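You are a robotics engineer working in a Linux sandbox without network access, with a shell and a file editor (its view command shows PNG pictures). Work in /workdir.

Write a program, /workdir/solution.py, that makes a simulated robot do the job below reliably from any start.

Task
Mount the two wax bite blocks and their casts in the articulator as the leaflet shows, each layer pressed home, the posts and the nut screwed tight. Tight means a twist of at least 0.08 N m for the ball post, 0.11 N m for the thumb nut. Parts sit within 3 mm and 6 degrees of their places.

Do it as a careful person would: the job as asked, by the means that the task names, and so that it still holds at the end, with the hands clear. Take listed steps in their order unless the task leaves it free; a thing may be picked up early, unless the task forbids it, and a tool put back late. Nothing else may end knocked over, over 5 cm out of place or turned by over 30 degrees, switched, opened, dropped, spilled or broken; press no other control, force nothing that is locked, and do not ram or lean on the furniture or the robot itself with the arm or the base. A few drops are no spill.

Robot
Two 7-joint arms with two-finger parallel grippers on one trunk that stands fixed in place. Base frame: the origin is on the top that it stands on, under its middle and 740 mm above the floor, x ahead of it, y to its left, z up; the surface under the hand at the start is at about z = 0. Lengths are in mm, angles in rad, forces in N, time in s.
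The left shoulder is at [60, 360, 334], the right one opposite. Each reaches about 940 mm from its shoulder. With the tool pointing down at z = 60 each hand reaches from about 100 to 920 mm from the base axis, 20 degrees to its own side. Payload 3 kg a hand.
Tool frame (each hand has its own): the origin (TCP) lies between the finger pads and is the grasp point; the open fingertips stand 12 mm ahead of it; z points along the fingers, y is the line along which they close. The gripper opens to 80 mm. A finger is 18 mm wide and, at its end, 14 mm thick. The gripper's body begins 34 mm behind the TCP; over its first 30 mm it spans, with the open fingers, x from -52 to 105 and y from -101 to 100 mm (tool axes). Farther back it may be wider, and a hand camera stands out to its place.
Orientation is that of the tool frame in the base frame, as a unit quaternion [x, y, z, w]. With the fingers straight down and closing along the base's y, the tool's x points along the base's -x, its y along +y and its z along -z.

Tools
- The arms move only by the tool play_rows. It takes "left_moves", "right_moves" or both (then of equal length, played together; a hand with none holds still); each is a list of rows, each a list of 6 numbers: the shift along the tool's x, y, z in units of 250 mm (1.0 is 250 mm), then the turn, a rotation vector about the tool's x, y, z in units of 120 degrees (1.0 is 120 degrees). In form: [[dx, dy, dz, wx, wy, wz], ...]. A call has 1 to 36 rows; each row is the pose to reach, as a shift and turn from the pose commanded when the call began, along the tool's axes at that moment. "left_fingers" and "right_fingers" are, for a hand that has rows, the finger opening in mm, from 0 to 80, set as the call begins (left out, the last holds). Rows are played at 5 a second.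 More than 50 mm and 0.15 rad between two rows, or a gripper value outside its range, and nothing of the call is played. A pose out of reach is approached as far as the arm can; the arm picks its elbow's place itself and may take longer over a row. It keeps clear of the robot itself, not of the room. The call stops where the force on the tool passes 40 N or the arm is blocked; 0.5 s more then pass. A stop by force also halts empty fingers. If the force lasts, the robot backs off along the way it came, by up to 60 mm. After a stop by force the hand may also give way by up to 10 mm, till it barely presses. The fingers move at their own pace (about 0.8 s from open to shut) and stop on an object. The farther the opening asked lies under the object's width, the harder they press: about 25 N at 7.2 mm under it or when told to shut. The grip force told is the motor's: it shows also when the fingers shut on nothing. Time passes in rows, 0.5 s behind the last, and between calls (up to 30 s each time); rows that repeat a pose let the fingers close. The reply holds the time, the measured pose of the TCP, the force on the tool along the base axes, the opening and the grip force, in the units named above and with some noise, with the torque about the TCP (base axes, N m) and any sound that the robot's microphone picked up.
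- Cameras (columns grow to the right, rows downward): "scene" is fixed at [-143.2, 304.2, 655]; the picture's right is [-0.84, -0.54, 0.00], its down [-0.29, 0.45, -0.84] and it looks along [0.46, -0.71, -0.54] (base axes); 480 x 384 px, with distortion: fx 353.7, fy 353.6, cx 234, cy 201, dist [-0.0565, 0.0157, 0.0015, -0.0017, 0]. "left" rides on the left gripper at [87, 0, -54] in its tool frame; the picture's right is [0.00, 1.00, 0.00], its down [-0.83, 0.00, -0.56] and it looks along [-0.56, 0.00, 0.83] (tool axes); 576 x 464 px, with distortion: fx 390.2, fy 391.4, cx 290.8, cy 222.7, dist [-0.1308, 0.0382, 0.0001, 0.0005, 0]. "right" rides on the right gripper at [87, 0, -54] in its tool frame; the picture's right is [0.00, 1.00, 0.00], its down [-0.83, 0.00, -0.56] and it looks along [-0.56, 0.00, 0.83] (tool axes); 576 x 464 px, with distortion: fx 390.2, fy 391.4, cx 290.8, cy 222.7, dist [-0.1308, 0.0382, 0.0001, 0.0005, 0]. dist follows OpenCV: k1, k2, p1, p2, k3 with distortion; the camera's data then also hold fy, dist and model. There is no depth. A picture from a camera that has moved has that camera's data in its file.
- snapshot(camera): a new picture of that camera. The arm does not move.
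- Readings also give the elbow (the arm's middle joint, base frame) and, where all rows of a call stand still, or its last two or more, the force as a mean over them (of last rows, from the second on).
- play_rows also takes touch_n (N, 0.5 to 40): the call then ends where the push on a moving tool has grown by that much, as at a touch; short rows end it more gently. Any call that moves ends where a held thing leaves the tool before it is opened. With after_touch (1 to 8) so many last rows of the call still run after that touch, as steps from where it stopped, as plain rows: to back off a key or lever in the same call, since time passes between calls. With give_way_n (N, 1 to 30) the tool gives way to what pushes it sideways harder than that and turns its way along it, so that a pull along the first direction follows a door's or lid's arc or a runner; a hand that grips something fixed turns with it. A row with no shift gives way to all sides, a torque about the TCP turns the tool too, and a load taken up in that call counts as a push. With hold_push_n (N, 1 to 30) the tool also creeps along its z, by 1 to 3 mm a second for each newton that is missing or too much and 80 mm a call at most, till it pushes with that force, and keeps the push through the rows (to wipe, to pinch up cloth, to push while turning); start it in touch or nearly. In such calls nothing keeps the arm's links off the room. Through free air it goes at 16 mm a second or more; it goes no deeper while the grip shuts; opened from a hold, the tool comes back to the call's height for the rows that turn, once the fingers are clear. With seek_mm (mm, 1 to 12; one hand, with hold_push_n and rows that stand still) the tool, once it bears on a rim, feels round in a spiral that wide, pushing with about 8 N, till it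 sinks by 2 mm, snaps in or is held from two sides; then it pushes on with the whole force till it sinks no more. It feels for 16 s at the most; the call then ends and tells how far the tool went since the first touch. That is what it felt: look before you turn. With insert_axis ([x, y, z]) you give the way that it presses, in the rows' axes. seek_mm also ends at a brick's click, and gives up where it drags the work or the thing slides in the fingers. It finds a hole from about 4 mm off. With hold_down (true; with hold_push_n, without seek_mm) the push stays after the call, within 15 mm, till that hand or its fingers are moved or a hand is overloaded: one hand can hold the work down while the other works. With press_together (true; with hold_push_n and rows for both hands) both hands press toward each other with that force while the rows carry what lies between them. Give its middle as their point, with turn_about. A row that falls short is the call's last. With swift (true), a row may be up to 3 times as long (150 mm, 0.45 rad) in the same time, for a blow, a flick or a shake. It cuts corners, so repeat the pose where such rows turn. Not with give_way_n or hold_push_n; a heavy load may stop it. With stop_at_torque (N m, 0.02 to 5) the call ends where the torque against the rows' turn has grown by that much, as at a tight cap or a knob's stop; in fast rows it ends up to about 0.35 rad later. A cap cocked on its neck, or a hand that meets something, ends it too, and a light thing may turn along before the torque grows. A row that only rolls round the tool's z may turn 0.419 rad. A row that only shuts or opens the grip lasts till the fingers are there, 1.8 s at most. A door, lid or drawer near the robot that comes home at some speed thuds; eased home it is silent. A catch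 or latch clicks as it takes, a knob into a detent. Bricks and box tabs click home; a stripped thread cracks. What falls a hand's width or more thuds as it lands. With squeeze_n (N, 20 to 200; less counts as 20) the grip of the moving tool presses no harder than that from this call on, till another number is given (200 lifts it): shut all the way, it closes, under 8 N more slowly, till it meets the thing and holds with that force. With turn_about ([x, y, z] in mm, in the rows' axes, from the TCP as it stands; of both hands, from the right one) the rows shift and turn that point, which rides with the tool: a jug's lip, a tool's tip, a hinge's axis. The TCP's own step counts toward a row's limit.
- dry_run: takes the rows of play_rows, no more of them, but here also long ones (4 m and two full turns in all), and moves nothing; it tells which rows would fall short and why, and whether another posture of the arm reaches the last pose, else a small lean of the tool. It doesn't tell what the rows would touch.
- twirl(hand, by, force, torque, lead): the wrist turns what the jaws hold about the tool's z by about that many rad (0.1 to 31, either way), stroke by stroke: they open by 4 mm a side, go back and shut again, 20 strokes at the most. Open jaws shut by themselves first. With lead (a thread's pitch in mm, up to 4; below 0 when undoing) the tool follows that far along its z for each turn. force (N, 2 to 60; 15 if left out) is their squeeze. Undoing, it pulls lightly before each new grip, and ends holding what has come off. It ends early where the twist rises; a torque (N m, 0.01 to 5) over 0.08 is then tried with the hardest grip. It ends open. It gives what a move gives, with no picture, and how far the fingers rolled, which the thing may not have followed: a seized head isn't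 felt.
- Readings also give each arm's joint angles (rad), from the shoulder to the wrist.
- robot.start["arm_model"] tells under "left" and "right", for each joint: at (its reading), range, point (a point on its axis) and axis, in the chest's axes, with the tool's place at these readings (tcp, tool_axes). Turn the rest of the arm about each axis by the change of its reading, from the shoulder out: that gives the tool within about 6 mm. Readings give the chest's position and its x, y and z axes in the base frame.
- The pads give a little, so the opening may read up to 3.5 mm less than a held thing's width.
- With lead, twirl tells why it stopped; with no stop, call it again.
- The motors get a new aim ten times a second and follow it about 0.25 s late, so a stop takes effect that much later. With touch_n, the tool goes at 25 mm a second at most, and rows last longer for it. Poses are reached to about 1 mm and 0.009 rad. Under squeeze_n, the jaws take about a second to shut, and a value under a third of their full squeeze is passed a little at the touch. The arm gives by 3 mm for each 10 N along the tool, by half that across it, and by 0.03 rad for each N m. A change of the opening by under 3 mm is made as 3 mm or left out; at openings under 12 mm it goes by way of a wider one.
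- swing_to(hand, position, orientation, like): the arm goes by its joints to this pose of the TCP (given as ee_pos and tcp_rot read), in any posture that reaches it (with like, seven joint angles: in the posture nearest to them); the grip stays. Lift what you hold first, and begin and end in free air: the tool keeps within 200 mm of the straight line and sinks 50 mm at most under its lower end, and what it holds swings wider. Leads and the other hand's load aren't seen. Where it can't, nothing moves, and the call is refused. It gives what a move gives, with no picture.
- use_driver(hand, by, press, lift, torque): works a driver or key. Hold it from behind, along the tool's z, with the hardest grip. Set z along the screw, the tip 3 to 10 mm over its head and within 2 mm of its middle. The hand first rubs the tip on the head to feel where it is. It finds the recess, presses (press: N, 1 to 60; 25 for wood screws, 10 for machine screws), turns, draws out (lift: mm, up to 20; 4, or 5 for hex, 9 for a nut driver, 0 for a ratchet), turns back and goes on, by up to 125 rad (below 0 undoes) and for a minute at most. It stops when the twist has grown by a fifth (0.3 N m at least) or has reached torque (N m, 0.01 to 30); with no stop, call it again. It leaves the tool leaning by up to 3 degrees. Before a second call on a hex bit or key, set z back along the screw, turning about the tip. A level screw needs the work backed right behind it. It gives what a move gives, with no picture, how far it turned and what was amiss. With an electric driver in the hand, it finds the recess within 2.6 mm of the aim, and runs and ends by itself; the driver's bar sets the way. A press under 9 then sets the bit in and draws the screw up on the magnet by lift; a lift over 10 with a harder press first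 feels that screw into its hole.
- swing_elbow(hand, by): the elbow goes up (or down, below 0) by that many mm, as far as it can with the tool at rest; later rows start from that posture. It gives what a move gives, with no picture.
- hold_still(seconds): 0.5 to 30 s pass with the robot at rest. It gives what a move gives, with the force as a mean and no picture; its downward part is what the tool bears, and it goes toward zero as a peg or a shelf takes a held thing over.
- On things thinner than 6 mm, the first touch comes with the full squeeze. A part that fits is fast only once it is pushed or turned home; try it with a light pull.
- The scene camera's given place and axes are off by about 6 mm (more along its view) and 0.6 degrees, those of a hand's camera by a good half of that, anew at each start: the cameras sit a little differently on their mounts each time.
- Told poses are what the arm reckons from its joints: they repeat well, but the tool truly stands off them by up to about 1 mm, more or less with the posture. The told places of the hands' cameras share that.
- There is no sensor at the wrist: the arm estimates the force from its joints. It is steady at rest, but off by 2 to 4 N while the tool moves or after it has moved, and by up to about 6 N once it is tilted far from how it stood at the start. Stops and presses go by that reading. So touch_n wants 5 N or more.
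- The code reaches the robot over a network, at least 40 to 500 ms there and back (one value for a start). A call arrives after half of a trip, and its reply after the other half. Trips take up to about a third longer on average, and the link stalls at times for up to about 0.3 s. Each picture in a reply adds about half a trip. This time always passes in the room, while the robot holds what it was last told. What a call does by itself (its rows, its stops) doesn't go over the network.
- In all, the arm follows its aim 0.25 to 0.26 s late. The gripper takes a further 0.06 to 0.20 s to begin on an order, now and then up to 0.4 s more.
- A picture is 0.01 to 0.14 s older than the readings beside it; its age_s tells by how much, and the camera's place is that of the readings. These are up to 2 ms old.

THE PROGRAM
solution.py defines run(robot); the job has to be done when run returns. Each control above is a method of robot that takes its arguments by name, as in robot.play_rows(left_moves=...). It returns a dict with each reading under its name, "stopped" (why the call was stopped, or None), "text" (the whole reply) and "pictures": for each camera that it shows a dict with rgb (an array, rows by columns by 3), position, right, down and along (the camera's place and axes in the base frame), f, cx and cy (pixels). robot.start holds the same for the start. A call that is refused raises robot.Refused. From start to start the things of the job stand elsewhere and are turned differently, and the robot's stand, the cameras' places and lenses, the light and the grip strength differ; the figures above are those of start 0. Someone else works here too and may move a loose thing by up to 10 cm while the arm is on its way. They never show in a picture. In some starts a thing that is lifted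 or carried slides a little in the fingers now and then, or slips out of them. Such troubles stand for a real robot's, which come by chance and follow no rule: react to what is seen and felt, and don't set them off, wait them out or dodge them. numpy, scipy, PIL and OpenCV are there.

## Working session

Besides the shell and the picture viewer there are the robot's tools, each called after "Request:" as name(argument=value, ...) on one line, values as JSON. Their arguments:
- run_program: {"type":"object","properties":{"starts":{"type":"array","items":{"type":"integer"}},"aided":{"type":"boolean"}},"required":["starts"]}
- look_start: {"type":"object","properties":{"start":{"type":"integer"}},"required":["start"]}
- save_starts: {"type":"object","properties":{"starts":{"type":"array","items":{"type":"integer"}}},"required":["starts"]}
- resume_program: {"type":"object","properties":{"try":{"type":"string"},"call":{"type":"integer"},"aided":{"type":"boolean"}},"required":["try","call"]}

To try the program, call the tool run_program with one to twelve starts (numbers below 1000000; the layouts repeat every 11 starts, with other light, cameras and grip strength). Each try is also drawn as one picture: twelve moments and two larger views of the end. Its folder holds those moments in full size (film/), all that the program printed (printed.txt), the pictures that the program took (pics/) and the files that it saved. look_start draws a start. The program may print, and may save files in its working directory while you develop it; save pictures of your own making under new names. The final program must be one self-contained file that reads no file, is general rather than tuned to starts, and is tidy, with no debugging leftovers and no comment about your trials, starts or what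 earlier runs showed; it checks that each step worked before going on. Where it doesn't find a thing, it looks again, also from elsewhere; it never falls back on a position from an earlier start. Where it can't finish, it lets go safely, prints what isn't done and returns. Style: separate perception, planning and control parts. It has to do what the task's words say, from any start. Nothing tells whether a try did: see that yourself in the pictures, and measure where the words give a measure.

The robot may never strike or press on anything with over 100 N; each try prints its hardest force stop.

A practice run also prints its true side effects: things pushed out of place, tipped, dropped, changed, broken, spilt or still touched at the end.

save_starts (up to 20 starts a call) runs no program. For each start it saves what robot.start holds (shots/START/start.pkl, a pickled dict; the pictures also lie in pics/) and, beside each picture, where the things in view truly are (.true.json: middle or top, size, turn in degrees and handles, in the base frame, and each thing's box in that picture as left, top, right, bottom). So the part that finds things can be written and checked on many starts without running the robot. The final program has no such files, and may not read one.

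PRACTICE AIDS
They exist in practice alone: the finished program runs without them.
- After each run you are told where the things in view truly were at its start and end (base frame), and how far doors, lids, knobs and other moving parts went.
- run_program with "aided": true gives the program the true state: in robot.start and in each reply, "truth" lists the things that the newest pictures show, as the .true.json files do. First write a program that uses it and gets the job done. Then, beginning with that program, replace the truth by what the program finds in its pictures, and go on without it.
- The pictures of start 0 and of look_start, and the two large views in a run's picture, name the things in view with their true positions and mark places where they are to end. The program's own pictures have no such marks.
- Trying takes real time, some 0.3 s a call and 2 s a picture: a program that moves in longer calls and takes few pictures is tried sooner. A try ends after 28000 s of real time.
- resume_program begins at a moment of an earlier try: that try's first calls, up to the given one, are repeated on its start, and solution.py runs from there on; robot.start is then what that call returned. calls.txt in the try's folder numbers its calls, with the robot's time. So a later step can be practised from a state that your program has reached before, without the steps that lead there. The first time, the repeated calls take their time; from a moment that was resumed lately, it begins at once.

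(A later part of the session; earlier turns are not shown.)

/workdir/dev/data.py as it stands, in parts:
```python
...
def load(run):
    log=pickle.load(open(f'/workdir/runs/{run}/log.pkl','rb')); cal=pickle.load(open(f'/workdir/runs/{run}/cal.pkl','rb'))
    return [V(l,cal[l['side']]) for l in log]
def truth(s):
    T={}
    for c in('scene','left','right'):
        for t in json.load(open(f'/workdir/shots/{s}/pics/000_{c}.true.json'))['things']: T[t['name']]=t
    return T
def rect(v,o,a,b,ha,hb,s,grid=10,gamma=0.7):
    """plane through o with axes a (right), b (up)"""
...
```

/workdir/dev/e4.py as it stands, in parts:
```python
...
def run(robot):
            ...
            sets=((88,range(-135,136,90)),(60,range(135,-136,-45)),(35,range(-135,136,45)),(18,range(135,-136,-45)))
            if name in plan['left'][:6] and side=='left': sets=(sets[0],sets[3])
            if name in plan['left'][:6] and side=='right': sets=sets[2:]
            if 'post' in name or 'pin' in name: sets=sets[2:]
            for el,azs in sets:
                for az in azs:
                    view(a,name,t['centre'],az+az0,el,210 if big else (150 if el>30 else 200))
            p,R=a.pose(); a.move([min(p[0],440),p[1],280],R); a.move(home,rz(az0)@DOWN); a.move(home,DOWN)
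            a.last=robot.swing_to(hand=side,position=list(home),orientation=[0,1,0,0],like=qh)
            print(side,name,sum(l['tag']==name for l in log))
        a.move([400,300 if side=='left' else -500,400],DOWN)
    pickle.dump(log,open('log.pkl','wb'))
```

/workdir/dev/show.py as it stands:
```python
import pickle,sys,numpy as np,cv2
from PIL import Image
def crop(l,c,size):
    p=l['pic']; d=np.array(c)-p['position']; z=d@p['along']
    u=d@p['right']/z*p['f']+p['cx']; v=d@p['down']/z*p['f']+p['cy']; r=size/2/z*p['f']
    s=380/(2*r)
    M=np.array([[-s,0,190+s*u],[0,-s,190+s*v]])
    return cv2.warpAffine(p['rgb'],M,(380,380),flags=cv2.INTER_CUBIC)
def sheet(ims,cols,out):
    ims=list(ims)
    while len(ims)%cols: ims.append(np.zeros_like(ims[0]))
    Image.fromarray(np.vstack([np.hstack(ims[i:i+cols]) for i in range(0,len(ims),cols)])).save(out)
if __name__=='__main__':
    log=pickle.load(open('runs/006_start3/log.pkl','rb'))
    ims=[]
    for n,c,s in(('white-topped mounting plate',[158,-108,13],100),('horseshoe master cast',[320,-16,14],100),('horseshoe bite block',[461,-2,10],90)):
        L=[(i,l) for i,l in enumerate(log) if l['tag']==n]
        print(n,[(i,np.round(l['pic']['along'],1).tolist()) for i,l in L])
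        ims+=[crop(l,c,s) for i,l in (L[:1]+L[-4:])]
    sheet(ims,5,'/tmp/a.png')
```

Request:
run_program(starts=[3], aided=true)

```text
start 3: the program ran to its end; ended at 175 s after 102 calls; force stops 0; side effects: none; picture: runs/009_start3/film.png
truly, at the start (base frame, mm): articulator base middle [302.0, -163.0, 12.0], turned -96.0 degrees; articulator top arm middle [475.0, -162.0, 9.0], turned 0.0 degrees; incisal pin middle [346.0, -383.0, 69.0], turned -81.0 degrees; white-topped mounting plate middle [158.0, -108.0, 13.0], turned -81.0 degrees; horseshoe master cast middle [320.0, -16.0, 14.0], turned -98.0 degrees; horseshoe bite block middle [461.0, -2.0, 10.0], turned -78.0 degrees; palate bite block middle [212.0, -298.0, 10.0], turned -100.0 degrees; keyed master cast middle [343.0, -299.0, 13.0], turned -88.0 degrees; blue-topped mounting plate middle [477.0, -305.0, 19.0], turned -71.0 degrees; ball post middle [241.0, -399.0, 64.0], turned 99.0 degrees; ball post middle [295.0, -390.0, 64.0], turned 99.0 degrees; incisal table middle [138.0, 9.0, 7.0], turned 115.0 degrees; thumb nut middle [430.0, 64.0, 8.0], turned 90.0 degrees; post holder middle [295.0, -390.0, 17.0], turned -81.0 degrees; bite leaflet middle [642.0, -160.0, 133.0], turned -90.0 degrees; orange towel middle [251.0, -583.0, 18.0], its own corners [[272.0, -569.0, 3.0], [321.0, -685.0, 12.0], [185.0, -613.0, 6.0], [235.0, -440.0, 3.0]], 34% lying open
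truly, at the end (base frame, mm): articulator base middle [302.0, -163.0, 12.0], turned -96.0 degrees; articulator top arm middle [475.0, -162.0, 9.0], turned 0.0 degrees; incisal pin middle [346.0, -383.0, 69.0], turned -81.0 degrees; white-topped mounting plate middle [158.0, -108.0, 13.0], turned -81.0 degrees; horseshoe master cast middle [320.0, -16.0, 14.0], turned -98.0 degrees; horseshoe bite block middle [467.0, -3.0, 10.0], turned -74.0 degrees; palate bite block middle [212.0, -298.0, 10.0], turned -100.0 degrees; keyed master cast middle [343.0, -299.0, 13.0], turned -88.0 degrees; blue-topped mounting plate middle [477.0, -305.0, 19.0], turned -71.0 degrees; ball post middle [241.0, -399.0, 64.0], turned 99.0 degrees; ball post middle [295.0, -390.0, 64.0], turned 99.0 degrees; incisal table middle [138.0, 9.0, 7.0], turned 115.0 degrees; thumb nut middle [430.0, 64.0, 8.0], turned 90.0 degrees; post holder middle [295.0, -390.0, 17.0], turned -81.0 degrees; flask ring middle [372.0, 255.0, 23.0], turned -93.0 degrees; flask lid middle [490.0, 270.0, 6.0], turned -90.0 degrees
.0, 10.0] -76.0 0 [0.0, 21.0]
== horseshoe bite block across 20
at [475.6   0.2  18.5] F [ 0.5 -0.1  0.3] w 79.9 0.0 
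grip [475.7   0.3  18.5] F [ 0.4 -0.2  0.3] w 52.4 16.6 
   TRUE horseshoe bite block [464.0, -3.0, 10.0] -76.0 0 [0.0, 21.0]
lift [475.5   0.3  37.7] F [-0.9 -0.1  0. ] w 52.4 16.7 
   TRUE horseshoe bite block [464.0, -3.0, 30.0] -76.0 0 [19.0, 40.0]
   TRUE horseshoe bite block [464.0, -2.0, 10.0] -76.0 0 [0.0, 21.0]
== horseshoe bite block wall 200
at [480.9 -20.4  18. ] F [ 0.3 -0.6  0.2] w 22.1 0.0 
grip [480.9 -20.5  18.1] F [ 0.6 -1.   0.5] w 9.9 30.7 
   TRUE horseshoe bite block [464.0, -4.0, 11.0] -74.0 0 [0.0, 21.0]
lift [480.9 -20.4  38.1] F [ 2.1  0.6 -0.7] w 9.9 31.1 
   TRUE horseshoe bite block [464.0, -4.0, 31.0] -74.0 0 [20.0, 41.0]
   TRUE horseshoe bite block [464.0, -4.0, 10.0] -74.0 0 [0.0, 21.0]
== horseshoe bite block front 200
at [456.8  -6.2  17.9] F [ 0.6  0.3 -1.5] w 42.2 0.1 
grip [456.8  -6.2  18.1] F [ 0.6  0.2 -1.2] w 17.3 31.2 
   TRUE horseshoe bite block [467.0, -3.0, 10.0] -74.0 0 [0.0, 21.0]
lift [456.4  -6.5  38.3] F [ 1.2  1.3 -0.8] w 17.0 30.7 
   TRUE horseshoe bite block [467.0, -4.0, 31.0] -74.0 0 [20.0, 41.0]
   TRUE horseshoe bite block [467.0, -3.0, 10.0] -74.0 0 [0.0, 21.0]
== horseshoe bite block across 23
at [478.6   0.6  17.8] F [ 0.7  0.3 -0.2] w 79.9 0.1 
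grip [478.6   0.6  17.7] F [ 0.7  0.3 -0.1] w 51.3 18.0 
   TRUE horseshoe bite block [467.0, -3.0, 10.0] -74.0 0 [0.0, 21.0]
lift [478.1   0.4  37.9] F [-1.3 -0.7  0. ] w 51.3 17.6 
   TRUE horseshoe bite block [466.0, -3.0, 31.0] -74.0 0 [20.0, 41.0]
   TRUE horseshoe bite block [467.0, -3.0, 10.0] -74.0 0 [0.0, 21.0]
== palate bite block frontback 20
at [ 281.7 -221.1  186.8] F [-0.4  0.5  1.1] w 69.7 0.0 
grip [ 281.6 -221.1  186.5] F [-0.5  0.5  1. ] w 0.0 24.1 
   TRUE palate bite block [212.0, -298.0, 10.0] -100.0 0 [0.0, 21.0]
lift [ 281.1 -221.2  206.6] F [ 0.7 -0.3 -0.3] w 0.0 23.6 
   TRUE palate bite block [212.0, -298.0, 10.0] -100.0 0 [0.0, 21.0]
   TRUE palate bite block [212.0, -298.0, 10.0] -100.0 0 [0.0, 21.0]
== palate bite block frontback 200
at [ 273.7 -230.2  222.9] F [-0.1  0.8 -0.7] w 70.4 0.0 
grip [ 273.8 -230.3  222.9] F [ 0.   1.1 -0.3] w 0.0 22.2 
   TRUE palate bite block [212.0, -298.0, 10.0] -100.0 0 [0.0, 21.0]
lift [ 274.3 -231.2  242.9] F [-1.3  0.9 -0.5] w 0.0 21.7 
   TRUE palate bite block [212.0, -298.0, 10.0] -100.0 0 [0.0, 21.0]
   TRUE palate bite block [212.0, -298.0, 10.0] -100.0 0 [0.0, 21.0]
```

```bash
cd /workdir; cat $(ls -d runs/* | tail -1)/printed.txt | sed 's/stops so far.*//' | grep -v '^at' | cut -c1-170 | head -60
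```

```text
== horseshoe bite block wall 20
grip [477.2 -21.3  17.6] F [ 1.7 -0.6 -0.2] w 10.2 18.8 
   TRUE horseshoe bite block [460.0, -5.0, 10.0] -76.0 0 [0.0, 21.0]
lift [477.2 -21.2  37.9] F [ 0.1 -1.5 -1. ] w 10.2 18.4 
   TRUE horseshoe bite block [460.0, -5.0, 30.0] -76.0 0 [20.0, 41.0]
   TRUE horseshoe bite block [461.0, -4.0, 10.0] -76.0 0 [0.0, 21.0]
== horseshoe bite block front 20
grip [453.5  -6.1  18.3] F [1.1 0.8 0.8] w 18.0 16.7 
   TRUE horseshoe bite block [464.0, -3.0, 10.0] -76.0 0 [0.0, 21.0]
lift [453.1  -5.9  38.4] F [-0.3  0.8 -1. ] w 18.0 17.0 
   TRUE horseshoe bite block [464.0, -3.0, 30.0] -76.0 0 [20.0, 41.0]
   TRUE horseshoe bite block [464.0, -3.0, 10.0] -76.0 0 [0.0, 21.0]
== horseshoe bite block across front 20
grip [460.4  -4.3  17.8] F [ 1.9 -0.3 -0.8] w 46.2 17.6 
   TRUE horseshoe bite block [464.0, -3.0, 10.0] -76.0 0 [0.0, 21.0]
lift [460.6  -4.1  38.6] F [ 1.6  0.  -0.3] w 46.2 17.7 
   TRUE horseshoe bite block [464.0, -3.0, 31.0] -76.0 0 [21.0, 41.0]
   TRUE horseshoe bite block [464.0, -3.0, 10.0] -76.0 0 [0.0, 21.0]
== horseshoe bite block across 20
grip [475.7   0.3  18.5] F [ 0.4 -0.2  0.3] w 52.4 16.6 
   TRUE horseshoe bite block [464.0, -3.0, 10.0] -76.0 0 [0.0, 21.0]
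lift [475.5   0.3  37.7] F [-0.9 -0.1  0. ] w 52.4 16.7 
   TRUE horseshoe bite block [464.0, -3.0, 30.0] -76.0 0 [19.0, 40.0]
   TRUE horseshoe bite block [464.0, -2.0, 10.0] -76.0 0 [0.0, 21.0]
== horseshoe bite block wall 200
grip [480.9 -20.5  18.1] F [ 0.6 -1.   0.5] w 9.9 30.7 
   TRUE horseshoe bite block [464.0, -4.0, 11.0] -74.0 0 [0.0, 21.0]
lift [480.9 -20.4  38.1] F [ 2.1  0.6 -0.7] w 9.9 31.1 
   TRUE horseshoe bite block [464.0, -4.0, 31.0] -74.0 0 [20.0, 41.0]
   TRUE horseshoe bite block [464.0, -4.0, 10.0] -74.0 0 [0.0, 21.0]
== horseshoe bite block front 200
grip [456.8  -6.2  18.1] F [ 0.6  0.2 -1.2] w 17.3 31.2 
   TRUE horseshoe bite block [467.0, -3.0, 10.0] -74.0 0 [0.0, 21.0]
lift [456.4  -6.5  38.3] F [ 1.2  1.3 -0.8] w 17.0 30.7 
   TRUE horseshoe bite block [467.0, -4.0, 31.0] -74.0 0 [20.0, 41.0]
   TRUE horseshoe bite block [467.0, -3.0, 10.0] -74.0 0 [0.0, 21.0]
== horseshoe bite block across 23
grip [478.6   0.6  17.7] F [ 0.7  0.3 -0.1] w 51.3 18.0 
   TRUE horseshoe bite block [467.0, -3.0, 10.0] -74.0 0 [0.0, 21.0]
lift [478.1   0.4  37.9] F [-1.3 -0.7  0. ] w 51.3 17.6 
   TRUE horseshoe bite block [466.0, -3.0, 31.0] -74.0 0 [20.0, 41.0]
   TRUE horseshoe bite block [467.0, -3.0, 10.0] -74.0 0 [0.0, 21.0]
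== palate bite block frontback 20
grip [ 281.6 -221.1  186.5] F [-0.5  0.5  1. ] w 0.0 24.1 
   TRUE palate bite block [212.0, -298.0, 10.0] -100.0 0 [0.0, 21.0]
lift [ 281.1 -221.2  206.6] F [ 0.7 -0.3 -0.3] w 0.0 23.6 
   TRUE palate bite block [212.0, -298.0, 10.0] -100.0 0 [0.0, 21.0]
   TRUE palate bite block [212.0, -298.0, 10.0] -100.0 0 [0.0, 21.0]
== palate bite block frontback 200
grip [ 273.8 -230.3  222.9] F [ 0.   1.1 -0.3] w 0.0 22.2 
   TRUE palate bite block [212.0, -298.0, 10.0] -100.0 0 [0.0, 21.0]
lift [ 274.3 -231.2  242.9] F [-1.3  0.9 -0.5] w 0.0 21.7 
   TRUE palate bite block [212.0, -298.0, 10.0] -100.0 0 [0.0, 21.0]
   TRUE palate bite block [212.0, -298.0, 10.0] -100.0 0 [0.0, 21.0]
```

```bash
mkdir -p /workdir/src; cd /workdir; cat > src/10_geometry.py <<'E'
import itertools
import re
from dataclasses import dataclass, field

import cv2
import numpy as np
from scipy.interpolate import CubicSpline
from scipy.ndimage import gaussian_filter1d, maximum_filter1d
from scipy.spatial.transform import Rotation


# ----------------------------------------------------------------------------------------------
# Geometry. Poses are 4 x 4 matrices, lengths are in mm, angles in degrees unless said otherwise.
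# ----------------------------------------------------------------------------------------------

def pose_of(position=(0, 0, 0), rotation=None):
    pose = np.eye(4)
    pose[:3, 3] = position
    if rotation is not None:
        pose[:3, :3] = rotation
    return pose


def shift(x=0.0, y=0.0, z=0.0):
    return pose_of((x, y, z))


def spin(vector):
    """Rotation matrix of a rotation vector in rad."""
    return cv2.Rodrigues(np.asarray(vector, float))[0]


def spin_of(rotation):
    return Rotation.from_matrix(rotation[:3, :3]).as_rotvec()


def turn(axis, degrees):
    return pose_of(rotation=spin(np.eye(3)["xyz".index(axis)] * np.radians(degrees)))


def inverse(pose):
    return pose_of(-pose[:3, :3].T @ pose[:3, 3], pose[:3, :3].T)


def apply(pose, points):
    return np.asarray(points, float) @ pose[:3, :3].T + pose[:3, 3]


def yaw_of(pose):
    return np.degrees(np.arctan2(pose[1, 0] - pose[0, 1], pose[0, 0] + pose[1, 1]))


def lean_of(pose):
    return np.degrees(np.arccos(np.clip(pose[2, 2], -1, 1)))


def level(pose):
    return pose_of(pose[:3, 3]) @ turn("z", yaw_of(pose))


def at_height(pose, z):
    return pose_of((pose[0, 3], pose[1, 3], z), pose[:3, :3])


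def wrap(degrees):
    return (degrees + 180) % 360 - 180


def unit(vectors):
    return vectors / np.maximum(np.linalg.norm(vectors, axis=-1, keepdims=True), 1e-9)


def distance(a, b):
    return float(np.linalg.norm(a[:3, 3] - b[:3, 3]))


def angle(a, b):
    return float(np.degrees(np.linalg.norm(spin_of(inverse(a) @ b))))


def between(a, b, share):
    rotation = a[:3, :3] @ spin(spin_of(inverse(a) @ b) * share)
    return pose_of(a[:3, 3] + share * (b[:3, 3] - a[:3, 3]), rotation)


class Mesh:
    """Closed shells, each lofted through rings of equally many points."""

    CREASE = np.cos(np.radians(55))

    def __init__(self, *lofts):
        self.lofts = [np.asarray(loft, float) for loft in lofts]
        points, faces, count = [], [], 0
        for loft in self.lofts:
            shell_points, shell_faces = self._shell(loft)
            points.append(shell_points)
            faces.append(shell_faces + count)
            count += len(shell_points)
        self.points, self.faces = np.vstack(points), np.vstack(faces)
        a, b, c = self.points[self.faces].transpose(1, 0, 2)
        self.normals = unit(np.cross(b - a, c - a))
        sides = np.sort(self.faces[:, [0, 1, 1, 2, 2, 0]].reshape(-1, 2), axis=1)
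        order = np.lexsort(sides.T)
        self.edges, self.edge_faces = sides[order[::2]], (order // 3).reshape(-1, 2)
        first, second = self.normals[self.edge_faces].transpose(1, 0, 2)
        self.creases = (first * second).sum(1) < self.CREASE

    @staticmethod
    def _shell(loft):
        rings, size = loft.shape[:2]
        points = np.vstack([loft.reshape(-1, 3), loft[0].mean(0), loft[-1].mean(0)])
        here, beside = np.arange(size), (np.arange(size) + 1) % size
        last, hub = (rings - 1) * size, np.full(size, rings * size)
        faces = [np.c_[beside, here, hub], np.c_[last + here, last + beside, hub + 1]]
        for start in range(0, last, size):
            faces += [np.c_[here, beside, beside + size] + start, np.c_[here, beside + size, here + size] + start]
        faces = np.vstack(faces)
        return points, faces if np.linalg.det(points[faces]).sum() > 0 else faces[:, ::-1]


def mirrored(half):
    """Outline from its half at x >= 0."""
    half = np.asarray(half, float)
    return np.vstack([half, (half[half[:, 0] > 0] * (-1, 1))[::-1]])


def rounded(outline, radius):
    """Outline with its corners replaced by curves that begin so far from them."""
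    back, ahead = (unit(np.roll(outline, step, 0) - outline) * radius for step in (1, -1))
    curves = [outline + back * (1 - s) ** 2 + ahead * s ** 2 for s in (0, 0.33, 0.67, 1)]
    return np.stack(curves, 1).reshape(-1, 2)


def prism(outline, levels):
    """Loft of an outline through (scale, height) levels."""
    return [np.c_[outline * scale, np.full(len(outline), z)] for scale, z in levels]


def lathe(profile, x=0.0, y=0.0, sides=20):
    """Loft of a (radius, height) profile about an upright axis."""
    angles = np.arange(sides) * 2 * np.pi / sides
    circle = np.c_[np.cos(angles), np.sin(angles)] * 2 / (1 + np.cos(np.pi / sides))
    return np.array(prism(circle, profile)) + (x, y, 0)


def block(x, y, z):
    return prism(np.array([(x[0], y[0]), (x[1], y[0]), (x[1], y[1]), (x[0], y[1])]), [(1, z[0]), (1, z[1])])


def sweep(half_arch, section, end=1.0, stations=21, swell=0.0):
    """Loft of an (outward, height) section along an arch; swell moves its outer half out at each station."""
    half = np.asarray(half_arch, float)
    curve = CubicSpline(np.linspace(-1, 1, 2 * len(half) - 1), np.vstack([(half[:0:-1] * (-1, 1)), half]))
    along = np.linspace(-end, end, stations)
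    outward = unit(curve(along, 1)[:, ::-1] * (1, -1))
    offset, height = np.asarray(section, float).T
    offset = offset + np.outer(np.broadcast_to(swell, stations), offset > 0)
    plan = curve(along)[:, None] + outward[:, None] * offset[..., None]
    return np.dstack([plan, np.tile(height, (stations, 1))])
E
cat > src/30_vision.py <<'E'


# ----------------------------------------------------------------------------------------------
# Perception, part 1: pictures, and the fit of a mesh to the edges in them
# ----------------------------------------------------------------------------------------------

CAMERA_MOUNT = pose_of((87.0, 0.0, -54.0), Rotation.from_matrix(
    [[0, -0.8266, -0.5628], [1, 0, 0], [0, -0.5628, 0.8266]]).as_matrix())


class View:
    """A picture with its camera. The correction is the camera's true pose in its told frame."""

    def __init__(self, picture, correction=np.eye(4), opening=80.0):
        axes = np.array([picture["right"], picture["down"], picture["along"]], float).T
        told = pose_of(picture["position"], Rotation.from_matrix(axes).as_matrix())
        self.camera = told @ correction
        self.tool = told @ inverse(CAMERA_MOUNT)
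        self.opening = opening
        self.rgb = np.asarray(picture["rgb"])[..., :3].astype(np.float32)
        self.focal = np.array([picture["f"], picture.get("fy", picture["f"])], float)
        self.centre = np.array([picture["cx"], picture["cy"]], float)
        self.lens = np.array(picture.get("dist", np.zeros(5)), float)
        self.size = np.array(self.rgb.shape[1::-1])
        self.tones = cv2.GaussianBlur(np.sqrt(self.rgb + 8) * 20, (0, 0), 0.6)

    def project(self, points):
        local = apply(inverse(self.camera), points)
        x, y = np.moveaxis(np.clip(local[..., :2] / np.maximum(local[..., 2:], 1.0), -1.5, 1.5), -1, 0)
        k1, k2, p1, p2, k3 = self.lens
        r2 = x * x + y * y
        radial = 1 + r2 * (k1 + r2 * (k2 + r2 * k3))
        bent = np.stack([x * radial + 2 * p1 * x * y + p2 * (r2 + 2 * x * x),
                         y * radial + 2 * p2 * x * y + p1 * (r2 + 2 * y * y)], -1)
        return bent * self.focal + self.centre

    def rays(self, pixels):
        matrix = np.array([[self.focal[0], 0, self.centre[0]], [0, self.focal[1], self.centre[1]], [0, 0, 1]])
        flat = cv2.undistortPoints(np.asarray(pixels, float).reshape(-1, 1, 2), matrix, self.lens)[:, 0]
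        return unit(np.c_[flat, np.ones(len(flat))] @ self.camera[:3, :3].T)

    def on_plane(self, pixels, z):
        rays, origin = self.rays(pixels), self.camera[:3, 3]
        return origin + rays * ((z - origin[2]) / np.minimum(rays[:, 2:], -1e-3))

    def inside(self, pixels, margin=3):
        return ((pixels >= margin) & (pixels <= self.size - 1 - margin)).all(-1)

    def hidden(self, points, bodies):
        """Which points have one of the (mesh, pose) bodies between them and the camera."""
        origin = self.camera[:3, 3]
        rays = (points - origin).astype(np.float32)
        limit = 1 + 0.6 / np.linalg.norm(rays, axis=1, keepdims=True)
        hidden = np.zeros(len(points), bool)
        for mesh, pose in bodies:
            corners = (apply(pose, mesh.points) - origin)[mesh.faces]
            corners = corners[np.linalg.det(corners) < -1e-3]
            a, b, c = (rays @ row.T for row in np.linalg.inv(corners).astype(np.float32).transpose(2, 0, 1))
            hidden |= ((np.minimum(np.minimum(a, b), c) > 0) & (a + b + c > limit)).any(1)
        return hidden


def sample(image, pixels):
    pixels = pixels.astype(np.float32)
    return cv2.remap(image, pixels[..., 0], pixels[..., 1], cv2.INTER_LINEAR, borderMode=cv2.BORDER_REPLICATE)


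@dataclass
class Outline:
    """Points on the edges of a mesh that a view should show."""
    edges: np.ndarray
    shares: np.ndarray
    points: np.ndarray
    pixels: np.ndarray
    normals: np.ndarray


def outline(view, mesh, pose, others=(), spacing=4.0):
    eye = apply(inverse(pose), view.camera[:3, 3])
    facing = (((eye - mesh.points[mesh.faces[:, 0]]) * mesh.normals).sum(1) > 0)[mesh.edge_faces]
    edges = mesh.edges[(facing[:, 0] != facing[:, 1]) | (mesh.creases & facing.all(1))]
    ends = view.project(apply(pose, mesh.points))[edges]
    lengths = np.linalg.norm(ends[:, 1] - ends[:, 0], axis=1)
    reached = np.cumsum(lengths)
    marks = np.arange(spacing / 2, reached[-1], spacing)
    index = np.searchsorted(reached, marks)
    edges, shares = edges[index], (1 - (reached[index] - marks) / lengths[index])[:, None]
    first, second = mesh.points[edges].transpose(1, 0, 2)
    points = first + shares * (second - first)
    pixels = view.project(apply(pose, points))
    along = unit(view.project(apply(pose, points + unit(second - first) * 0.2)) - pixels)
    keep = view.inside(pixels, 4)
    keep[keep] = ~view.hidden(apply(pose, points[keep]), [(mesh, pose), *others])
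    return Outline(edges[keep], shares[keep], points[keep], pixels[keep], along[keep, ::-1] * (1, -1))


def edge_profiles(view, pixels, normals, reach):
    """Strength of the edge across each normal, at whole pixel offsets from -reach to reach."""
    across = pixels[:, None] + normals[:, None] * np.arange(-reach - 1, reach + 2)[:, None]
    along = (normals[:, ::-1] * (1, -1))[:, None]
    tones = sum(sample(view.tones, across + along * step) for step in (-1.5, 0, 1.5)) / 3
    slope = (tones[:, 2:] - tones[:, :-2]) / 2
    grey = slope.mean(-1, keepdims=True)
    strength = np.sqrt(grey[..., 0] ** 2 + 3 * ((slope - grey) ** 2).mean(-1))
    return strength * view.inside(across[:, 1:-1], 1)


def edge_peaks(profiles):
    """Offsets, to a fraction of a pixel, and weights (0 to 1) of the edges in the profiles."""
    left, middle, right = profiles[:, :-2], profiles[:, 1:-1], profiles[:, 2:]
    peak = (middle > left) & (middle >= right)
    fraction = np.where(peak, (left - right) / np.minimum(2 * (left - 2 * middle + right), -1e-6), 0)
    offsets = np.arange(middle.shape[1]) - middle.shape[1] // 2 + fraction
    nearby = maximum_filter1d(middle, 7, axis=1)
    return offsets, peak * middle ** 2 / (middle ** 2 + 9) * middle / np.maximum(nearby, 1e-6)


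def nudge(step):
    """Pose of a small step: three shifts, then three turns in degrees."""
    return pose_of(step[:3], spin(np.radians(step[3:])))


@dataclass
class Fit:
    pose: np.ndarray
    support: float = 0.0
    count: int = 0
    spread: np.ndarray = field(default_factory=lambda: np.full(6, np.inf))


def fit_edges(scenes, pose, doubt, frame=None, search=True):
    """Move a mesh from a guessed pose onto the edges of the pictures.

    A scene is (view, mesh, bodies that may hide it). Doubt is the standard deviation of the guess for
    three shifts and three turns in the given frame, by default the mesh's own.
    """
    frame = pose if frame is None else frame
    local, doubt = inverse(frame) @ pose, np.maximum(np.asarray(doubt, float), 1e-4)

    def measure(step, reach, spacing):
        moved, slopes, profiles = frame @ nudge(step) @ local, [], []
        for view, mesh, others in scenes:
            line = outline(view, mesh, moved, others, spacing)
            if len(line.points):
                poses = [frame @ nudge(step + 0.01 * way) @ local for way in np.eye(6)]
                moves = np.stack([view.project(apply(p, line.points)) - line.pixels for p in poses], 1) / 0.01
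                slopes.append((moves * line.normals[:, None]).sum(-1) * doubt)
                span = reach or int(np.clip(2.5 * np.linalg.norm(slopes[-1], axis=1).max(), 8, 60))
                profiles.append(edge_profiles(view, line.pixels, line.normals, span))
        if sum(map(len, slopes)) < 12:
            return None, None
        width = max(profile.shape[1] for profile in profiles)
        return np.vstack(slopes), np.vstack([np.pad(p, ((0, 0), ((width - p.shape[1]) // 2,) * 2)) for p in profiles])

    step = np.zeros(6)
    for stage, widths in enumerate(((3.0, 2.0, 1.5), (1.5, 1.0, 1.0), (1.0, 0.8, 0.8))):
        if stage == 0 and search:
            slopes, profiles = measure(step, None, 6.0)
            if slopes is None:
                return Fit(pose)
            step = doubt * search_edges(slopes, edge_peaks(profiles)[1])
        slopes, profiles = measure(step, 9, 3.0)
        if slopes is None:
            return Fit(pose)
        change, support, covariance = settle_edges(slopes, *edge_peaks(profiles), step / doubt, widths)
        step = step + doubt * change
    return Fit(frame @ nudge(step) @ local, support, len(slopes), doubt * np.sqrt(np.diag(covariance)))


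def search_edges(slopes, weights):
    """The step, in units of doubt, that brings most outline points onto edges; found by a narrowing random search."""
    random, middle, rows = np.random.default_rng(0), weights.shape[1] // 2, np.arange(len(weights))
    best, sway = np.zeros((1, 6)), np.median(np.linalg.norm(slopes, axis=1))
    for scale, tries in ((1.2, 4000), (0.35, 60), (0.12, 60), (0.05, 60)):
        blur = float(np.clip(0.3 * scale * sway, 1.0, 4.0))
        merit = np.minimum(gaussian_filter1d(weights ** 2, blur, axis=1, mode="constant") * blur * 2.5, 1.0)
        steps = np.vstack([best, (best[:, None] + scale * random.standard_normal((len(best), tries, 6))).reshape(-1, 6)])
        columns = np.clip(np.rint(steps @ slopes.T).astype(int) + middle, 0, 2 * middle)
        score = merit[rows, columns].mean(1) - 0.004 * (steps ** 2).sum(1)
        best = steps[np.argsort(-score)[:30]]
    return best[0]


def settle_edges(slopes, offsets, weights, start, widths):
    """Least squares with soft matches between outline points and edges, in units of doubt."""
    change = np.zeros(6)
    for width in np.repeat(widths, 3):
        match = weights * np.exp(-0.5 * ((offsets - (slopes @ change)[:, None]) / width) ** 2)
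        found = match.sum(1)
        target = (match * offsets).sum(1) / np.maximum(found, 1e-9)
        trust = found / (found + 0.25) / max(1.0, len(slopes) / 60) / (0.6 * width) ** 2
        normal = slopes.T @ (slopes * trust[:, None]) + np.eye(6)
        change = np.linalg.solve(normal, slopes.T @ (trust * target) - start)
    near = np.abs(offsets - (slopes @ change)[:, None]) < 1.5
    return change, float((weights * near).max(1).mean()), np.linalg.inv(normal)
E
cat > dev/core.py <<'E'
import glob
for _f in sorted(glob.glob('/workdir/src/*.py')):
    exec(compile(open(_f).read(),_f,'exec'))
E
python3 - <<'E'
import sys; sys.path.insert(0,'/workdir/dev')
from data import *
A=load('006_start3'); B=load('007_start7'); TA=truth(3); TB=truth(7)
def side(Vs,T,n,ha,hb,s,zc,k=0,cen=None):
    t=T[n]; c=np.array([*(cen or t['centre'][:2]),zc])
    L=sorted([v for v in Vs if v.tag==n],key=lambda v:-v.R[2,2]); v=L[k]
    d=c-v.t; d[2]=0; d/=np.linalg.norm(d)
    print(n,np.round(v.R[:,2],2))
    return rect(v,c,np.cross(d,[0,0,1]),np.array([0,0,1.]),ha,hb,s,grid=10)
r1=[side(B,TB,'ball post',25,70,6,70,k,[292,-372]) for k in(0,1)]+[side(B,TB,'ball post',25,70,6,70,0,[344,-370])]
r2=np.vstack([side(B,TB,'thumb nut',25,23+1/3,6,10),side(B,TB,'incisal table',25,23+1/3,6,10),side(B,TB,'blue-topped mounting plate',25,23+1/3,6,20)])
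r3=np.vstack([side(A,TA,'articulator top arm',60,23+1/3,6,10,0),side(B,TB,'horseshoe bite block',60,23+1/3,6,10),side(B,TB,'horseshoe master cast',60,23+1/3,6,10)])
from PIL import Image
Image.fromarray(np.hstack(r1+[r2[:840],r3[:840]])).save('/tmp/a.png')
E
```

```text
ball post [-0.67 -0.67 -0.3 ]
ball post [-0.    0.95 -0.31]
ball post [-0.67 -0.67 -0.3 ]
thumb nut [ 0.   -0.04 -1.  ]
incisal table [ 0.5   0.77 -0.39]
blue-topped mounting plate [-0.   -0.95 -0.3 ]
articulator top arm [ 0.62  0.61 -0.49]
horseshoe bite block [ 0.95  0.   -0.31]
horseshoe master cast [ 0.95  0.01 -0.3 ]
```

View /tmp/a.png

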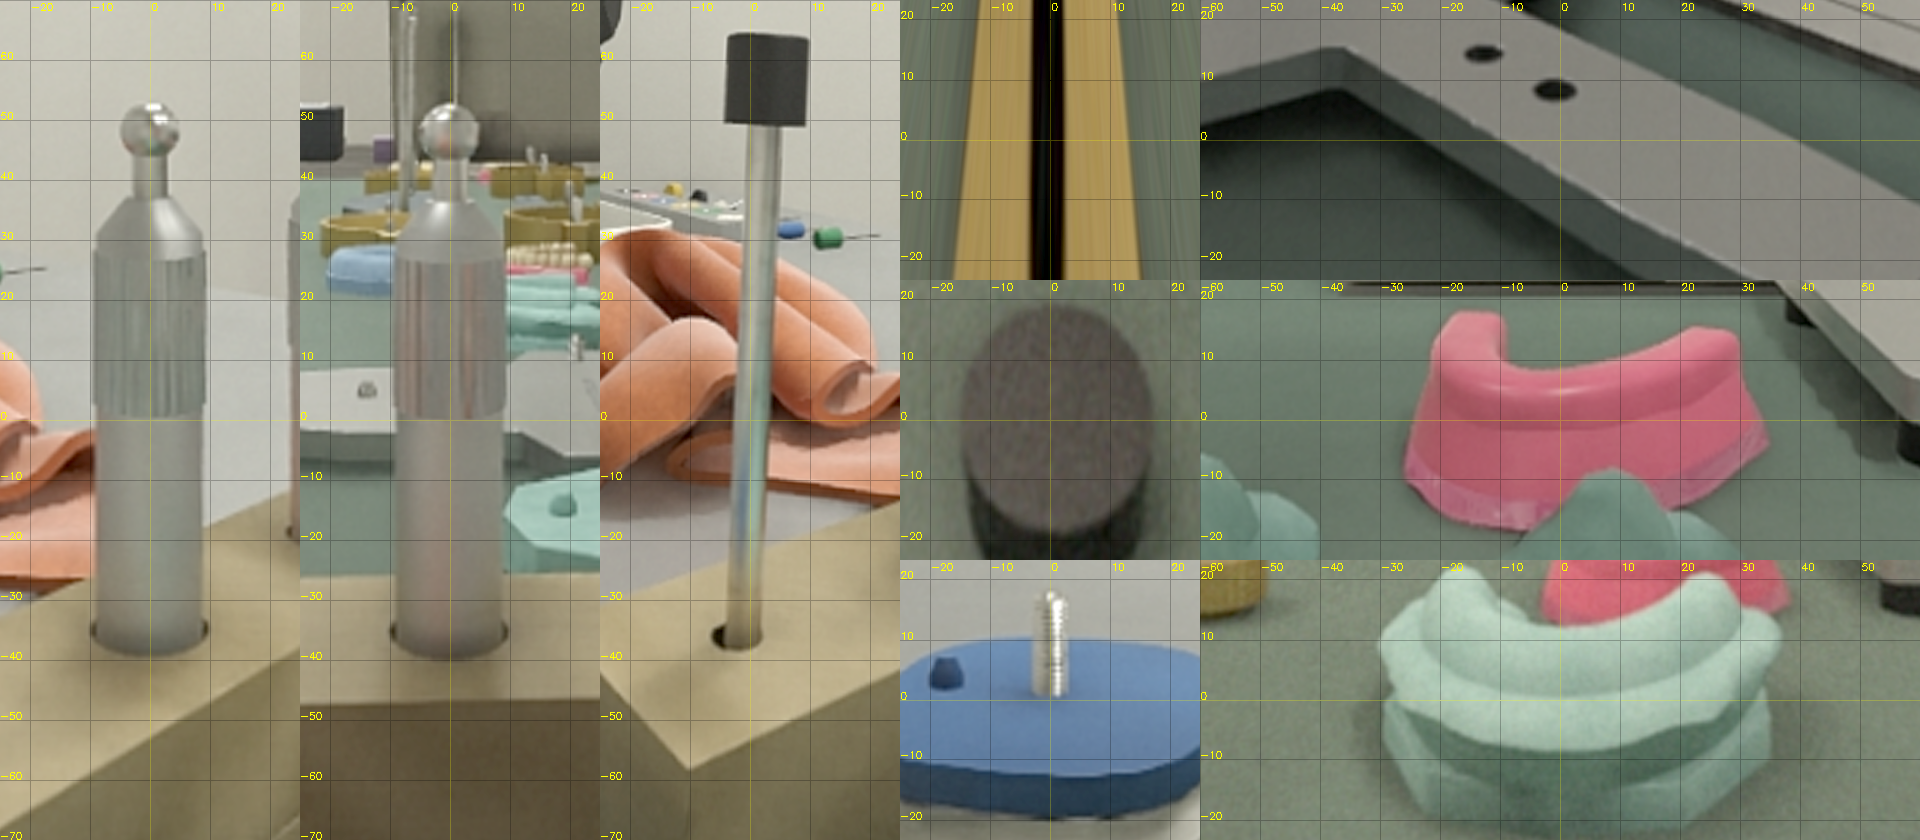

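```bash
cd /workdir; cat > dev/shapes.py <<'E'
import sys; sys.path.insert(0,'/workdir/dev')
from core import *
import pickle,json,os
from show import sheet
np.set_printoptions(precision=2,suppress=True,linewidth=200)
def loadv(run):
    log=pickle.load(open(f'/workdir/runs/{run}/log.pkl','rb')); cal=pickle.load(open(f'/workdir/runs/{run}/cal.pkl','rb')); out=[]
    for l in log:
        c=cal[l['side']]; v=View(l['pic'],pose_of(c[:3],spin(c[3:]/1000)),l['w']); v.tag=l['tag']; v.side=l['side']; v.run=run; out.append(v)
    return out
def truth(s):
    T={}
    for c in('scene','left','right'):
        for t in json.load(open(f'/workdir/shots/{s}/pics/000_{c}.true.json'))['things']: T[t['name']]=t
    return T
def draw(view,items,size=None,out=380,gamma=0.75):
    """items: (mesh,pose,others)"""
    L=[outline(view,m,p,o,1.5) for m,p,o in items]; px=np.vstack([l.pixels for l in L])
    if len(px)==0: return np.zeros((out,out,3),np.uint8)
    c=(px.min(0)+px.max(0))/2; r=(px.max(0)-px.min(0)).max()/2*1.15+4 if size is None else size; s=out/2/r
    M=np.array([[-s,0,out/2+s*c[0]],[0,-s,out/2+s*c[1]]])
    im=cv2.warpAffine((255*(view.rgb/255)**gamma).astype(np.uint8),M,(out,out),flags=cv2.INTER_CUBIC)
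    for q in px@M[:,:2].T+M[:,2]:
        x,y=np.rint(q).astype(int)
        if 0<=x<out and 0<=y<out: im[y,x]=(255,255,0)
    return im
def flat(P): return np.concatenate([np.ravel(v) for v in P.values()]).astype(float)
def unflat(P,x):
    o={};i=0
    for k,v in P.items():
        v=np.array(v,float); o[k]=x[i:i+v.size].reshape(v.shape); i+=v.size
    return o
def fit_shape(build,P,groups,prior=2.0,widths=(4,3,3,2,2,1.5,1.5,1,1,1,1),posesd=(5,5,0.4,.02,.02,5),viewsd=0.12,fixed=()):
    """groups: list of dict(views,pose,others(view))"""
    x0=flat(P); x=x0.copy(); n=len(x)
    sd=flat({k:np.full(np.shape(v),1e-3 if k in fixed else prior) for k,v in P.items()})
    steps=[np.zeros(6) for g in groups]
    for w in widths:
        M=build(unflat(P,x)); dV=np.stack([(build(unflat(P,x+0.01*e)).points-M.points)/0.01 for e in np.eye(n)],-1)
        N=n+6*len(groups); H=np.zeros((N,N)); b=np.zeros(N); sup=[]
        for gi,g in enumerate(groups):
            T=g['pose']@nudge(steps[gi])
            for v in g['views']:
                Tv=g['at'](v)@T if 'at' in g else T
                ln=outline(v,M,Tv,g['others'](v) if 'others' in g else [],3.0)
                if len(ln.points)<5: continue
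                G=np.stack([((v.project(apply(Tv,ln.points+0.01*e))-ln.pixels)*ln.normals).sum(1)/0.01 for e in np.eye(3)],1)
                dX=dV[ln.edges[:,0]]*(1-ln.shares[:,:,None])+dV[ln.edges[:,1]]*ln.shares[:,:,None]
                J=np.zeros((len(G),N)); J[:,:n]=np.einsum('ik,ikn->in',G,dX)
                J[:,n+6*gi:n+6*gi+6]=np.c_[G,np.cross(ln.points,G)*np.pi/180]
                off,wt=edge_peaks(edge_profiles(v,ln.pixels,ln.normals,12))
                m=wt*np.exp(-0.5*(off/w)**2); f=m.sum(1); t=(m*off).sum(1)/np.maximum(f,1e-9); tr=f/(f+0.25)/(w*0.6)**2/3
                Jv=G*viewsd; A=np.linalg.inv(Jv.T@(Jv*tr[:,None])+np.eye(3)); B=J.T@(Jv*tr[:,None])
                H+=J.T@(J*tr[:,None])-B@A@B.T; b+=J.T@(tr*t)-B@A@(Jv.T@(tr*t)); sup.append((wt*(np.abs(off)<1.5)).max(1).mean())
        pr=1/np.r_[sd,np.concatenate([g.get('sd',posesd) for g in groups])]**2
        d=np.linalg.solve(H+np.diag(pr),b-pr*np.r_[x-x0,np.concatenate(steps)]); x+=d[:n]
        for gi in range(len(groups)): steps[gi]+=d[n+6*gi:n+6*gi+6]
    print('support',np.mean(sup).round(2),'steps',[s.round(1).tolist() for s in steps])
    for g,s in zip(groups,steps): g['pose']=g['pose']@nudge(s)
    return unflat(P,x)
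def pp(P): print({k:np.round(v,1).tolist() for k,v in P.items()})
def superellipse(n=20,p=3.2):
    a=np.arange(n)*2*np.pi/n; return np.c_[35*np.sign(np.cos(a))*np.abs(np.cos(a))**(2/p),29*np.sign(np.sin(a))*np.abs(np.sin(a))**(2/p)]
KEYS=[(18,13),(-18,13),(0,-16)]
def keys(z,K=KEYS): return [lathe([(3.5,z),(3.2,z+2.5),(2,z+5)],x,y,10) for x,y in K]
def quarter(q):
    q=np.asarray(q); h=np.vstack([[0,-q[-1,1]],(q[1:-1]*(1,-1))[::-1],[q[0,0],0],q[1:-1],[0,q[-1,1]]]); return mirrored(h)
def mir0(h):
    h=np.array(h,float); h[np.abs(h[:,0])<0.8,0]=0; return mirrored(h)
def arch(a): a=np.array(a,float); a[0,0]=0; return a
Q=[(35,0),(33.8,12.5),(30.5,19.7),(24.5,25),(15.3,28),(0,29)]
SH={
'base':('articulator base',5,lambda p:Mesh(prism(rounded(mirrored(p['half']),4),[(1,0),(1,p['z'])]),lathe([(p['r'],p['z']),(p['r'],p['z']+0.1)]),
        *keys(p['z']),lathe([(3.9,p['z']),(3.6,p['z']+3),(2.2,p['z']+6)],0,p['peg'],10),*[lathe([(3,p['z']),(3,22),(2,23)],s*p['stud'][0],p['stud'][1],10) for s in(1,-1)]),
        dict(half=[(22,-90),(40,-20),(40,35),(66,46),(66,80)],z=12,r=6.8,peg=-68,stud=(50,64))),
'arm':('articulator top arm',2.5,lambda p:Mesh(prism(rounded(mirrored(p['half']),3),[(1,p['z'][0]),(1,p['z'][1])]),*[lathe([(p['r'],p['z'][1]),(p['r'],p['z'][1]+0.1)],0,y,12) for y in(0,*p['holes'])],
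        *[lathe([(p['sock'][2],0),(p['sock'][2],p['z'][0])],s*p['sock'][0],p['sock'][1],12) for s in(1,-1)],lathe([(p['bush'][0],p['bush'][1]),(p['bush'][0],p['z'][0])],0,p['holes'][1],12)),
        dict(half=[(12,-81),(16,-30),(16,40),(62,52),(62,76)],z=(9,17),r=3.6,holes=(18,-68),sock=(50,64,8),bush=(7,0))),
'white':('white-topped mounting plate',0,lambda p:Mesh(prism(quarter(p['q']),[(1,0),(1,p['z0'])]),prism(quarter(p['q']),[(s/35,z) for s,z in p['lv']]),*keys(p['lv'][-1][1])),
        dict(q=Q,z0=5,lv=[(34.5,5),(32,12),(34.3,18.5),(34.3,20)])),
'blue':('blue-topped mounting plate',0,lambda p:Mesh(prism(quarter(p['q']),[(1,p['z'][0]),(1,p['z'][1])]),prism(quarter(p['q']),[(s/35,z) for s,z in p['lv']]),
        *keys(p['z'][1],[(0,p['key'])]),lathe([(3,p['z'][1]),(3,36),(2,37)],0,0,10)),
        dict(q=Q,z=(15,20),key=18,lv=[(34.3,0),(34.3,2),(32,8),(34.5,15)])),
'keyed':('keyed master cast',-0.5,lambda p:Mesh(prism(mirrored(np.vstack([[0,p['tip']],p['half']])),[(1,p['z'][0]),(1,p['z'][1])]),*keys(p['z'][1]),
        sweep([(0,-20),(7,-17.5),(13,-11),(17.5,-2),(20.5,9),(22,21)],[(6.5,p['z'][0]),(4.5,2),(0,0),(-4.5,2),(-6.5,p['z'][0])],1,11)),
        dict(tip=-30.4,half=[(19,-25.2),(33,2),(33,20),(25,28.5)],z=(8,21))),
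'shoe':('horseshoe bite block',0,lambda p:Mesh(sweep(arch(p['arch']),p['skirt'],1),sweep(arch(p['arch']),p['rim'],p['end']/40)),
        dict(arch=[(0,-15.3),(8.5,-12.3),(14.8,-4.3),(18.8,5.3),(21.3,15.7),(22.8,26.5)],skirt=[(9.3,0),(8,4),(-8,4),(-9.3,0)],rim=[(8,3),(6.5,13),(6.3,18.5),(4,21),(-3.5,21),(-5.5,18.5),(-5.5,13),(-8,3)],end=37.5)),
'palate':('palate bite block',0,lambda p:Mesh(sweep(arch(p['arch']),p['skirt'],1),sweep(arch(p['arch']),p['rim'],p['end']/40),
        [mirrored(p['dome'])@np.array([[1,0,0],[0,0,1.]])*(s,1,1)+(0,y,0) for s,y in((0.3,-8),(1,p['dy']))]),
        dict(arch=[(0,-15.3),(8.5,-12.3),(14.8,-4.3),(18.8,5.3),(21.3,15.7),(22.8,26.5)],skirt=[(9.3,17),(7,11),(-7,11),(-9.3,17)],rim=[(7,11),(6,2),(4,0),(-4,0),(-6,2),(-7,11)],end=37.5,dome=[(15,15),(7,20)],dy=24)),
'cast':('horseshoe master cast',-1,lambda p:Mesh(prism(mirrored(np.vstack([[0,p['tip']],p['half']])),[(1,0),(1,p['z'])]),sweep(arch(p['arch']),p['land'],1,21,p['swell']),sweep(arch(p['arch']),p['ridge'],p['end']/40,17),
        *[[np.c_[s*(p['heel'][i,0]+p['heel'][i,1]*np.cos(np.arange(8)*np.pi/4)),np.full(8,p['heel'][i,2]),p['heel'][i,3]+p['heel'][i,4]*np.sin(np.arange(8)*np.pi/4)] for i in range(3)] for s in(1,-1)]),
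        dict(tip=-30.4,half=[(19,-25.2),(33,2),(33,20),(25,28.5)],z=6,arch=[(0,-21),(8.5,-18),(14.8,-10),(18.8,0),(21.3,11),(22.8,23)],land=[(9,6),(13,16),(11,20),(-9,20),(-11,16),(-9,6)],swell=np.zeros(21),
        ridge=[(7,20),(5.5,25),(2,27.8),(-2,27.8),(-5.5,25),(-7,20)],end=37.5,heel=[(23.5,12,22,15,7),(23.5,10,29,15,6),(23.5,5,34.5,14,4)])),
'table':('incisal table',0,lambda p:Mesh(lathe(p['prof'],sides=28)),dict(prof=[(15,0),(15,9),(16,9.3),(16,13)])),
'nut':('thumb nut',0,lambda p:Mesh(lathe(p['prof'],sides=24),lathe([(p['r'],p['prof'][-1][1]),(p['r'],p['prof'][-1][1]+0.1)],sides=12)),dict(prof=[(12.3,0),(13,1),(13,14),(12.3,15)],r=3)),
}
if __name__=='__main__':
    DS=[(loadv('006_start3'),truth(3)),(loadv('007_start7'),truth(7))]
    store=pickle.load(open('dev/shapes.pkl','rb')) if os.path.exists('dev/shapes.pkl') else {}
    FB=Mesh(block((-11,11),(38,68),(-40,14)),block((-11,11),(-68,-38),(-40,14)))
    ims=[]
    for key in sys.argv[1:]:
        name,oy,build,P=SH[key]; groups=[]
        for Vs,T in DS:
            t=T[name]; p0=pose_of([*t['centre'][:2],0])@turn('z',t['yaw'])@shift(0,oy if key in('base','arm') else -oy,0)
            for side in('left','right'):
                vs=[v for v in Vs if v.side==side and np.linalg.norm(v.camera[:3,3]-t['centre'])<(290 if key=='palate' else 225) and v.inside(v.project(np.array(t['centre'])),30) and(key=='palate' or v.tag==name or np.linalg.norm(v.camera[:3,3]-t['centre'])<190)]
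                if vs:
                    f=fit_edges([(v,build(unflat(P,flat(P))),[(FB,v.tool)]) for v in vs[:8]],p0,(1.5,1.5,.3,.02,.02,1))
                    groups.append(dict(views=vs,pose=f.pose,p0=p0,others=lambda v:[(FB,v.tool)]))
        print('==',key,[len(g['views']) for g in groups])
        P2=fit_shape(build,P,groups,prior=1.5); pp(P2); M=build(P2); print('bbox',M.points.min(0),M.points.max(0))
        print('vs truth',[np.r_[(inverse(g['p0'])@g['pose'])[:3,3],yaw_of(inverse(g['p0'])@g['pose'])].round(1).tolist() for g in groups])
        store[key]=P2
        al=[(v,g) for g in groups for v in g['views'] if v.tag==name or key=='palate']; al.sort(key=lambda a:a[0].camera[2,2])
        ims+=[draw(al[i][0],[(M,al[i][1]['pose'],[])]) for i in np.linspace(0,len(al)-1,5).astype(int)]
    pickle.dump(store,open('dev/shapes.pkl','wb')); sheet(ims,5,'/tmp/a.png')
E
time python3 dev/shapes.py shoe palate cast keyed
```

```text
== shoe [19, 7, 3]
support 0.66 steps [[-0.6, -0.7, -0.0, 0.1, 0.0, -1.0], [-0.3, -0.8, 0.8, 0.0, -0.0, -1.9], [-0.3, -1.2, -0.5, 0.0, -0.0, -0.9]]
{'arch': [[0.0, -15.4], [7.2, -12.4], [14.1, -4.7], [18.4, 4.6], [21.5, 15.2], [23.6, 27.1]], 'skirt': [[9.3, 0.9], [8.3, 5.8], [-7.9, 7.4], [-9.8, 1.4]], 'rim': [[8.3, 5.8], [5.0, 14.7], [6.1, 16.7], [4.4, 20.1], [-5.5, 20.2], [-6.7, 16.5], [-6.0, 12.0], [-9.9, 1.4]], 'end': 37.0}
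bbox [-32.82 -24.71   0.92] [32.82 28.27 20.17]
vs truth [[-0.4, -0.8, -0.2, 0.0], [0.5, -0.4, 1.3, -0.3], [-1.1, -0.7, 0.8, -0.7]]
== palate [3, 3, 2]
support 0.61 steps [[-1.2, -0.8, 0.4, -0.0, 0.0, 1.4], [0.2, -0.7, 0.4, -0.0, -0.0, 0.3], [-0.1, -0.6, -0.2, -0.0, -0.0, 0.5]]
{'arch': [[0.0, -15.0], [8.0, -11.4], [14.5, -4.5], [19.0, 6.1], [21.7, 15.7], [23.5, 27.8]], 'skirt': [[9.3, 18.4], [7.0, 13.8], [-6.1, 10.1], [-9.5, 18.0]], 'rim': [[6.7, 13.8], [4.9, 2.0], [4.2, -0.2], [-4.6, -0.9], [-6.4, 2.3], [-6.6, 11.4]], 'end': 37.5, 'dome': [[15.1, 17.9], [6.3, 18.3]], 'dy': 26.0}
bbox [-32.67 -24.28  -0.91] [32.67 28.85 18.43]
vs truth [[0.4, -1.8, 1.5, 0.3], [0.7, -0.9, 1.1, -0.0], [1.0, -2.0, 0.8, -0.2]]
== cast [10, 8, 3]
support 0.58 steps [[-0.0, -0.3, 0.2, 0.0, 0.0, -0.5], [0.1, -0.2, 0.5, -0.0, -0.0, 0.7], [0.0, -0.4, 0.5, -0.0, -0.0, 0.6]]
{'tip': -30.5, 'half': [[19.0, -24.9], [33.0, 2.0], [32.9, 19.9], [24.8, 28.5]], 'z': 6.8, 'arch': [[0.0, -22.5], [8.5, -18.6], [15.2, -9.1], [19.8, 1.8], [22.2, 11.2], [23.5, 23.9]], 'land': [[8.2, 6.6], [12.8, 14.9], [12.1, 17.6], [-7.9, 19.8], [-12.2, 15.0], [-8.1, 6.7]], 'swell': [-0.3, 0.3, 1.3, 0.4, -0.2, -0.2, -0.4, 0.3, -0.5, 0.5, 0.3, 0.5, -0.1, 0.4, -0.1, -1.1, -1.2, -0.2, 0.2, 0.3, -0.1], 'ridge': [[6.4, 19.4], [4.8, 24.9], [3.0, 26.4], [-3.8, 26.4], [-4.3, 25.3], [-7.7, 19.6]], 'end': 36.2, 'heel': [[23.1, 13.3, 21.0, 15.1, 7.6], [23.8, 9.9, 29.0, 14.6, 4.9], [24.2, 5.5, 33.6, 11.6, 5.5]]}
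bbox [-36.47 -35.63   0.  ] [36.47 33.55 26.44]
vs truth [[-0.3, -0.4, 0.2, 0.1], [1.8, 1.0, 0.9, -0.3], [-0.0, 1.0, 1.4, -0.5]]
== keyed [9]
support 0.89 steps [[-0.1, -0.0, -0.3, -0.0, -0.0, 0.1]]
{'tip': -30.3, 'half': [[19.0, -24.9], [33.0, 2.0], [32.9, 20.0], [25.0, 28.5]], 'z': [8.8, 21.3]}
bbox [-32.99 -30.31   0.  ] [32.99 28.49 26.34]
vs truth [[-0.1, 0.2, 1.0, -0.4]]
real	0m8.494s
user	0m13.065s
sys	0m1.154s
```

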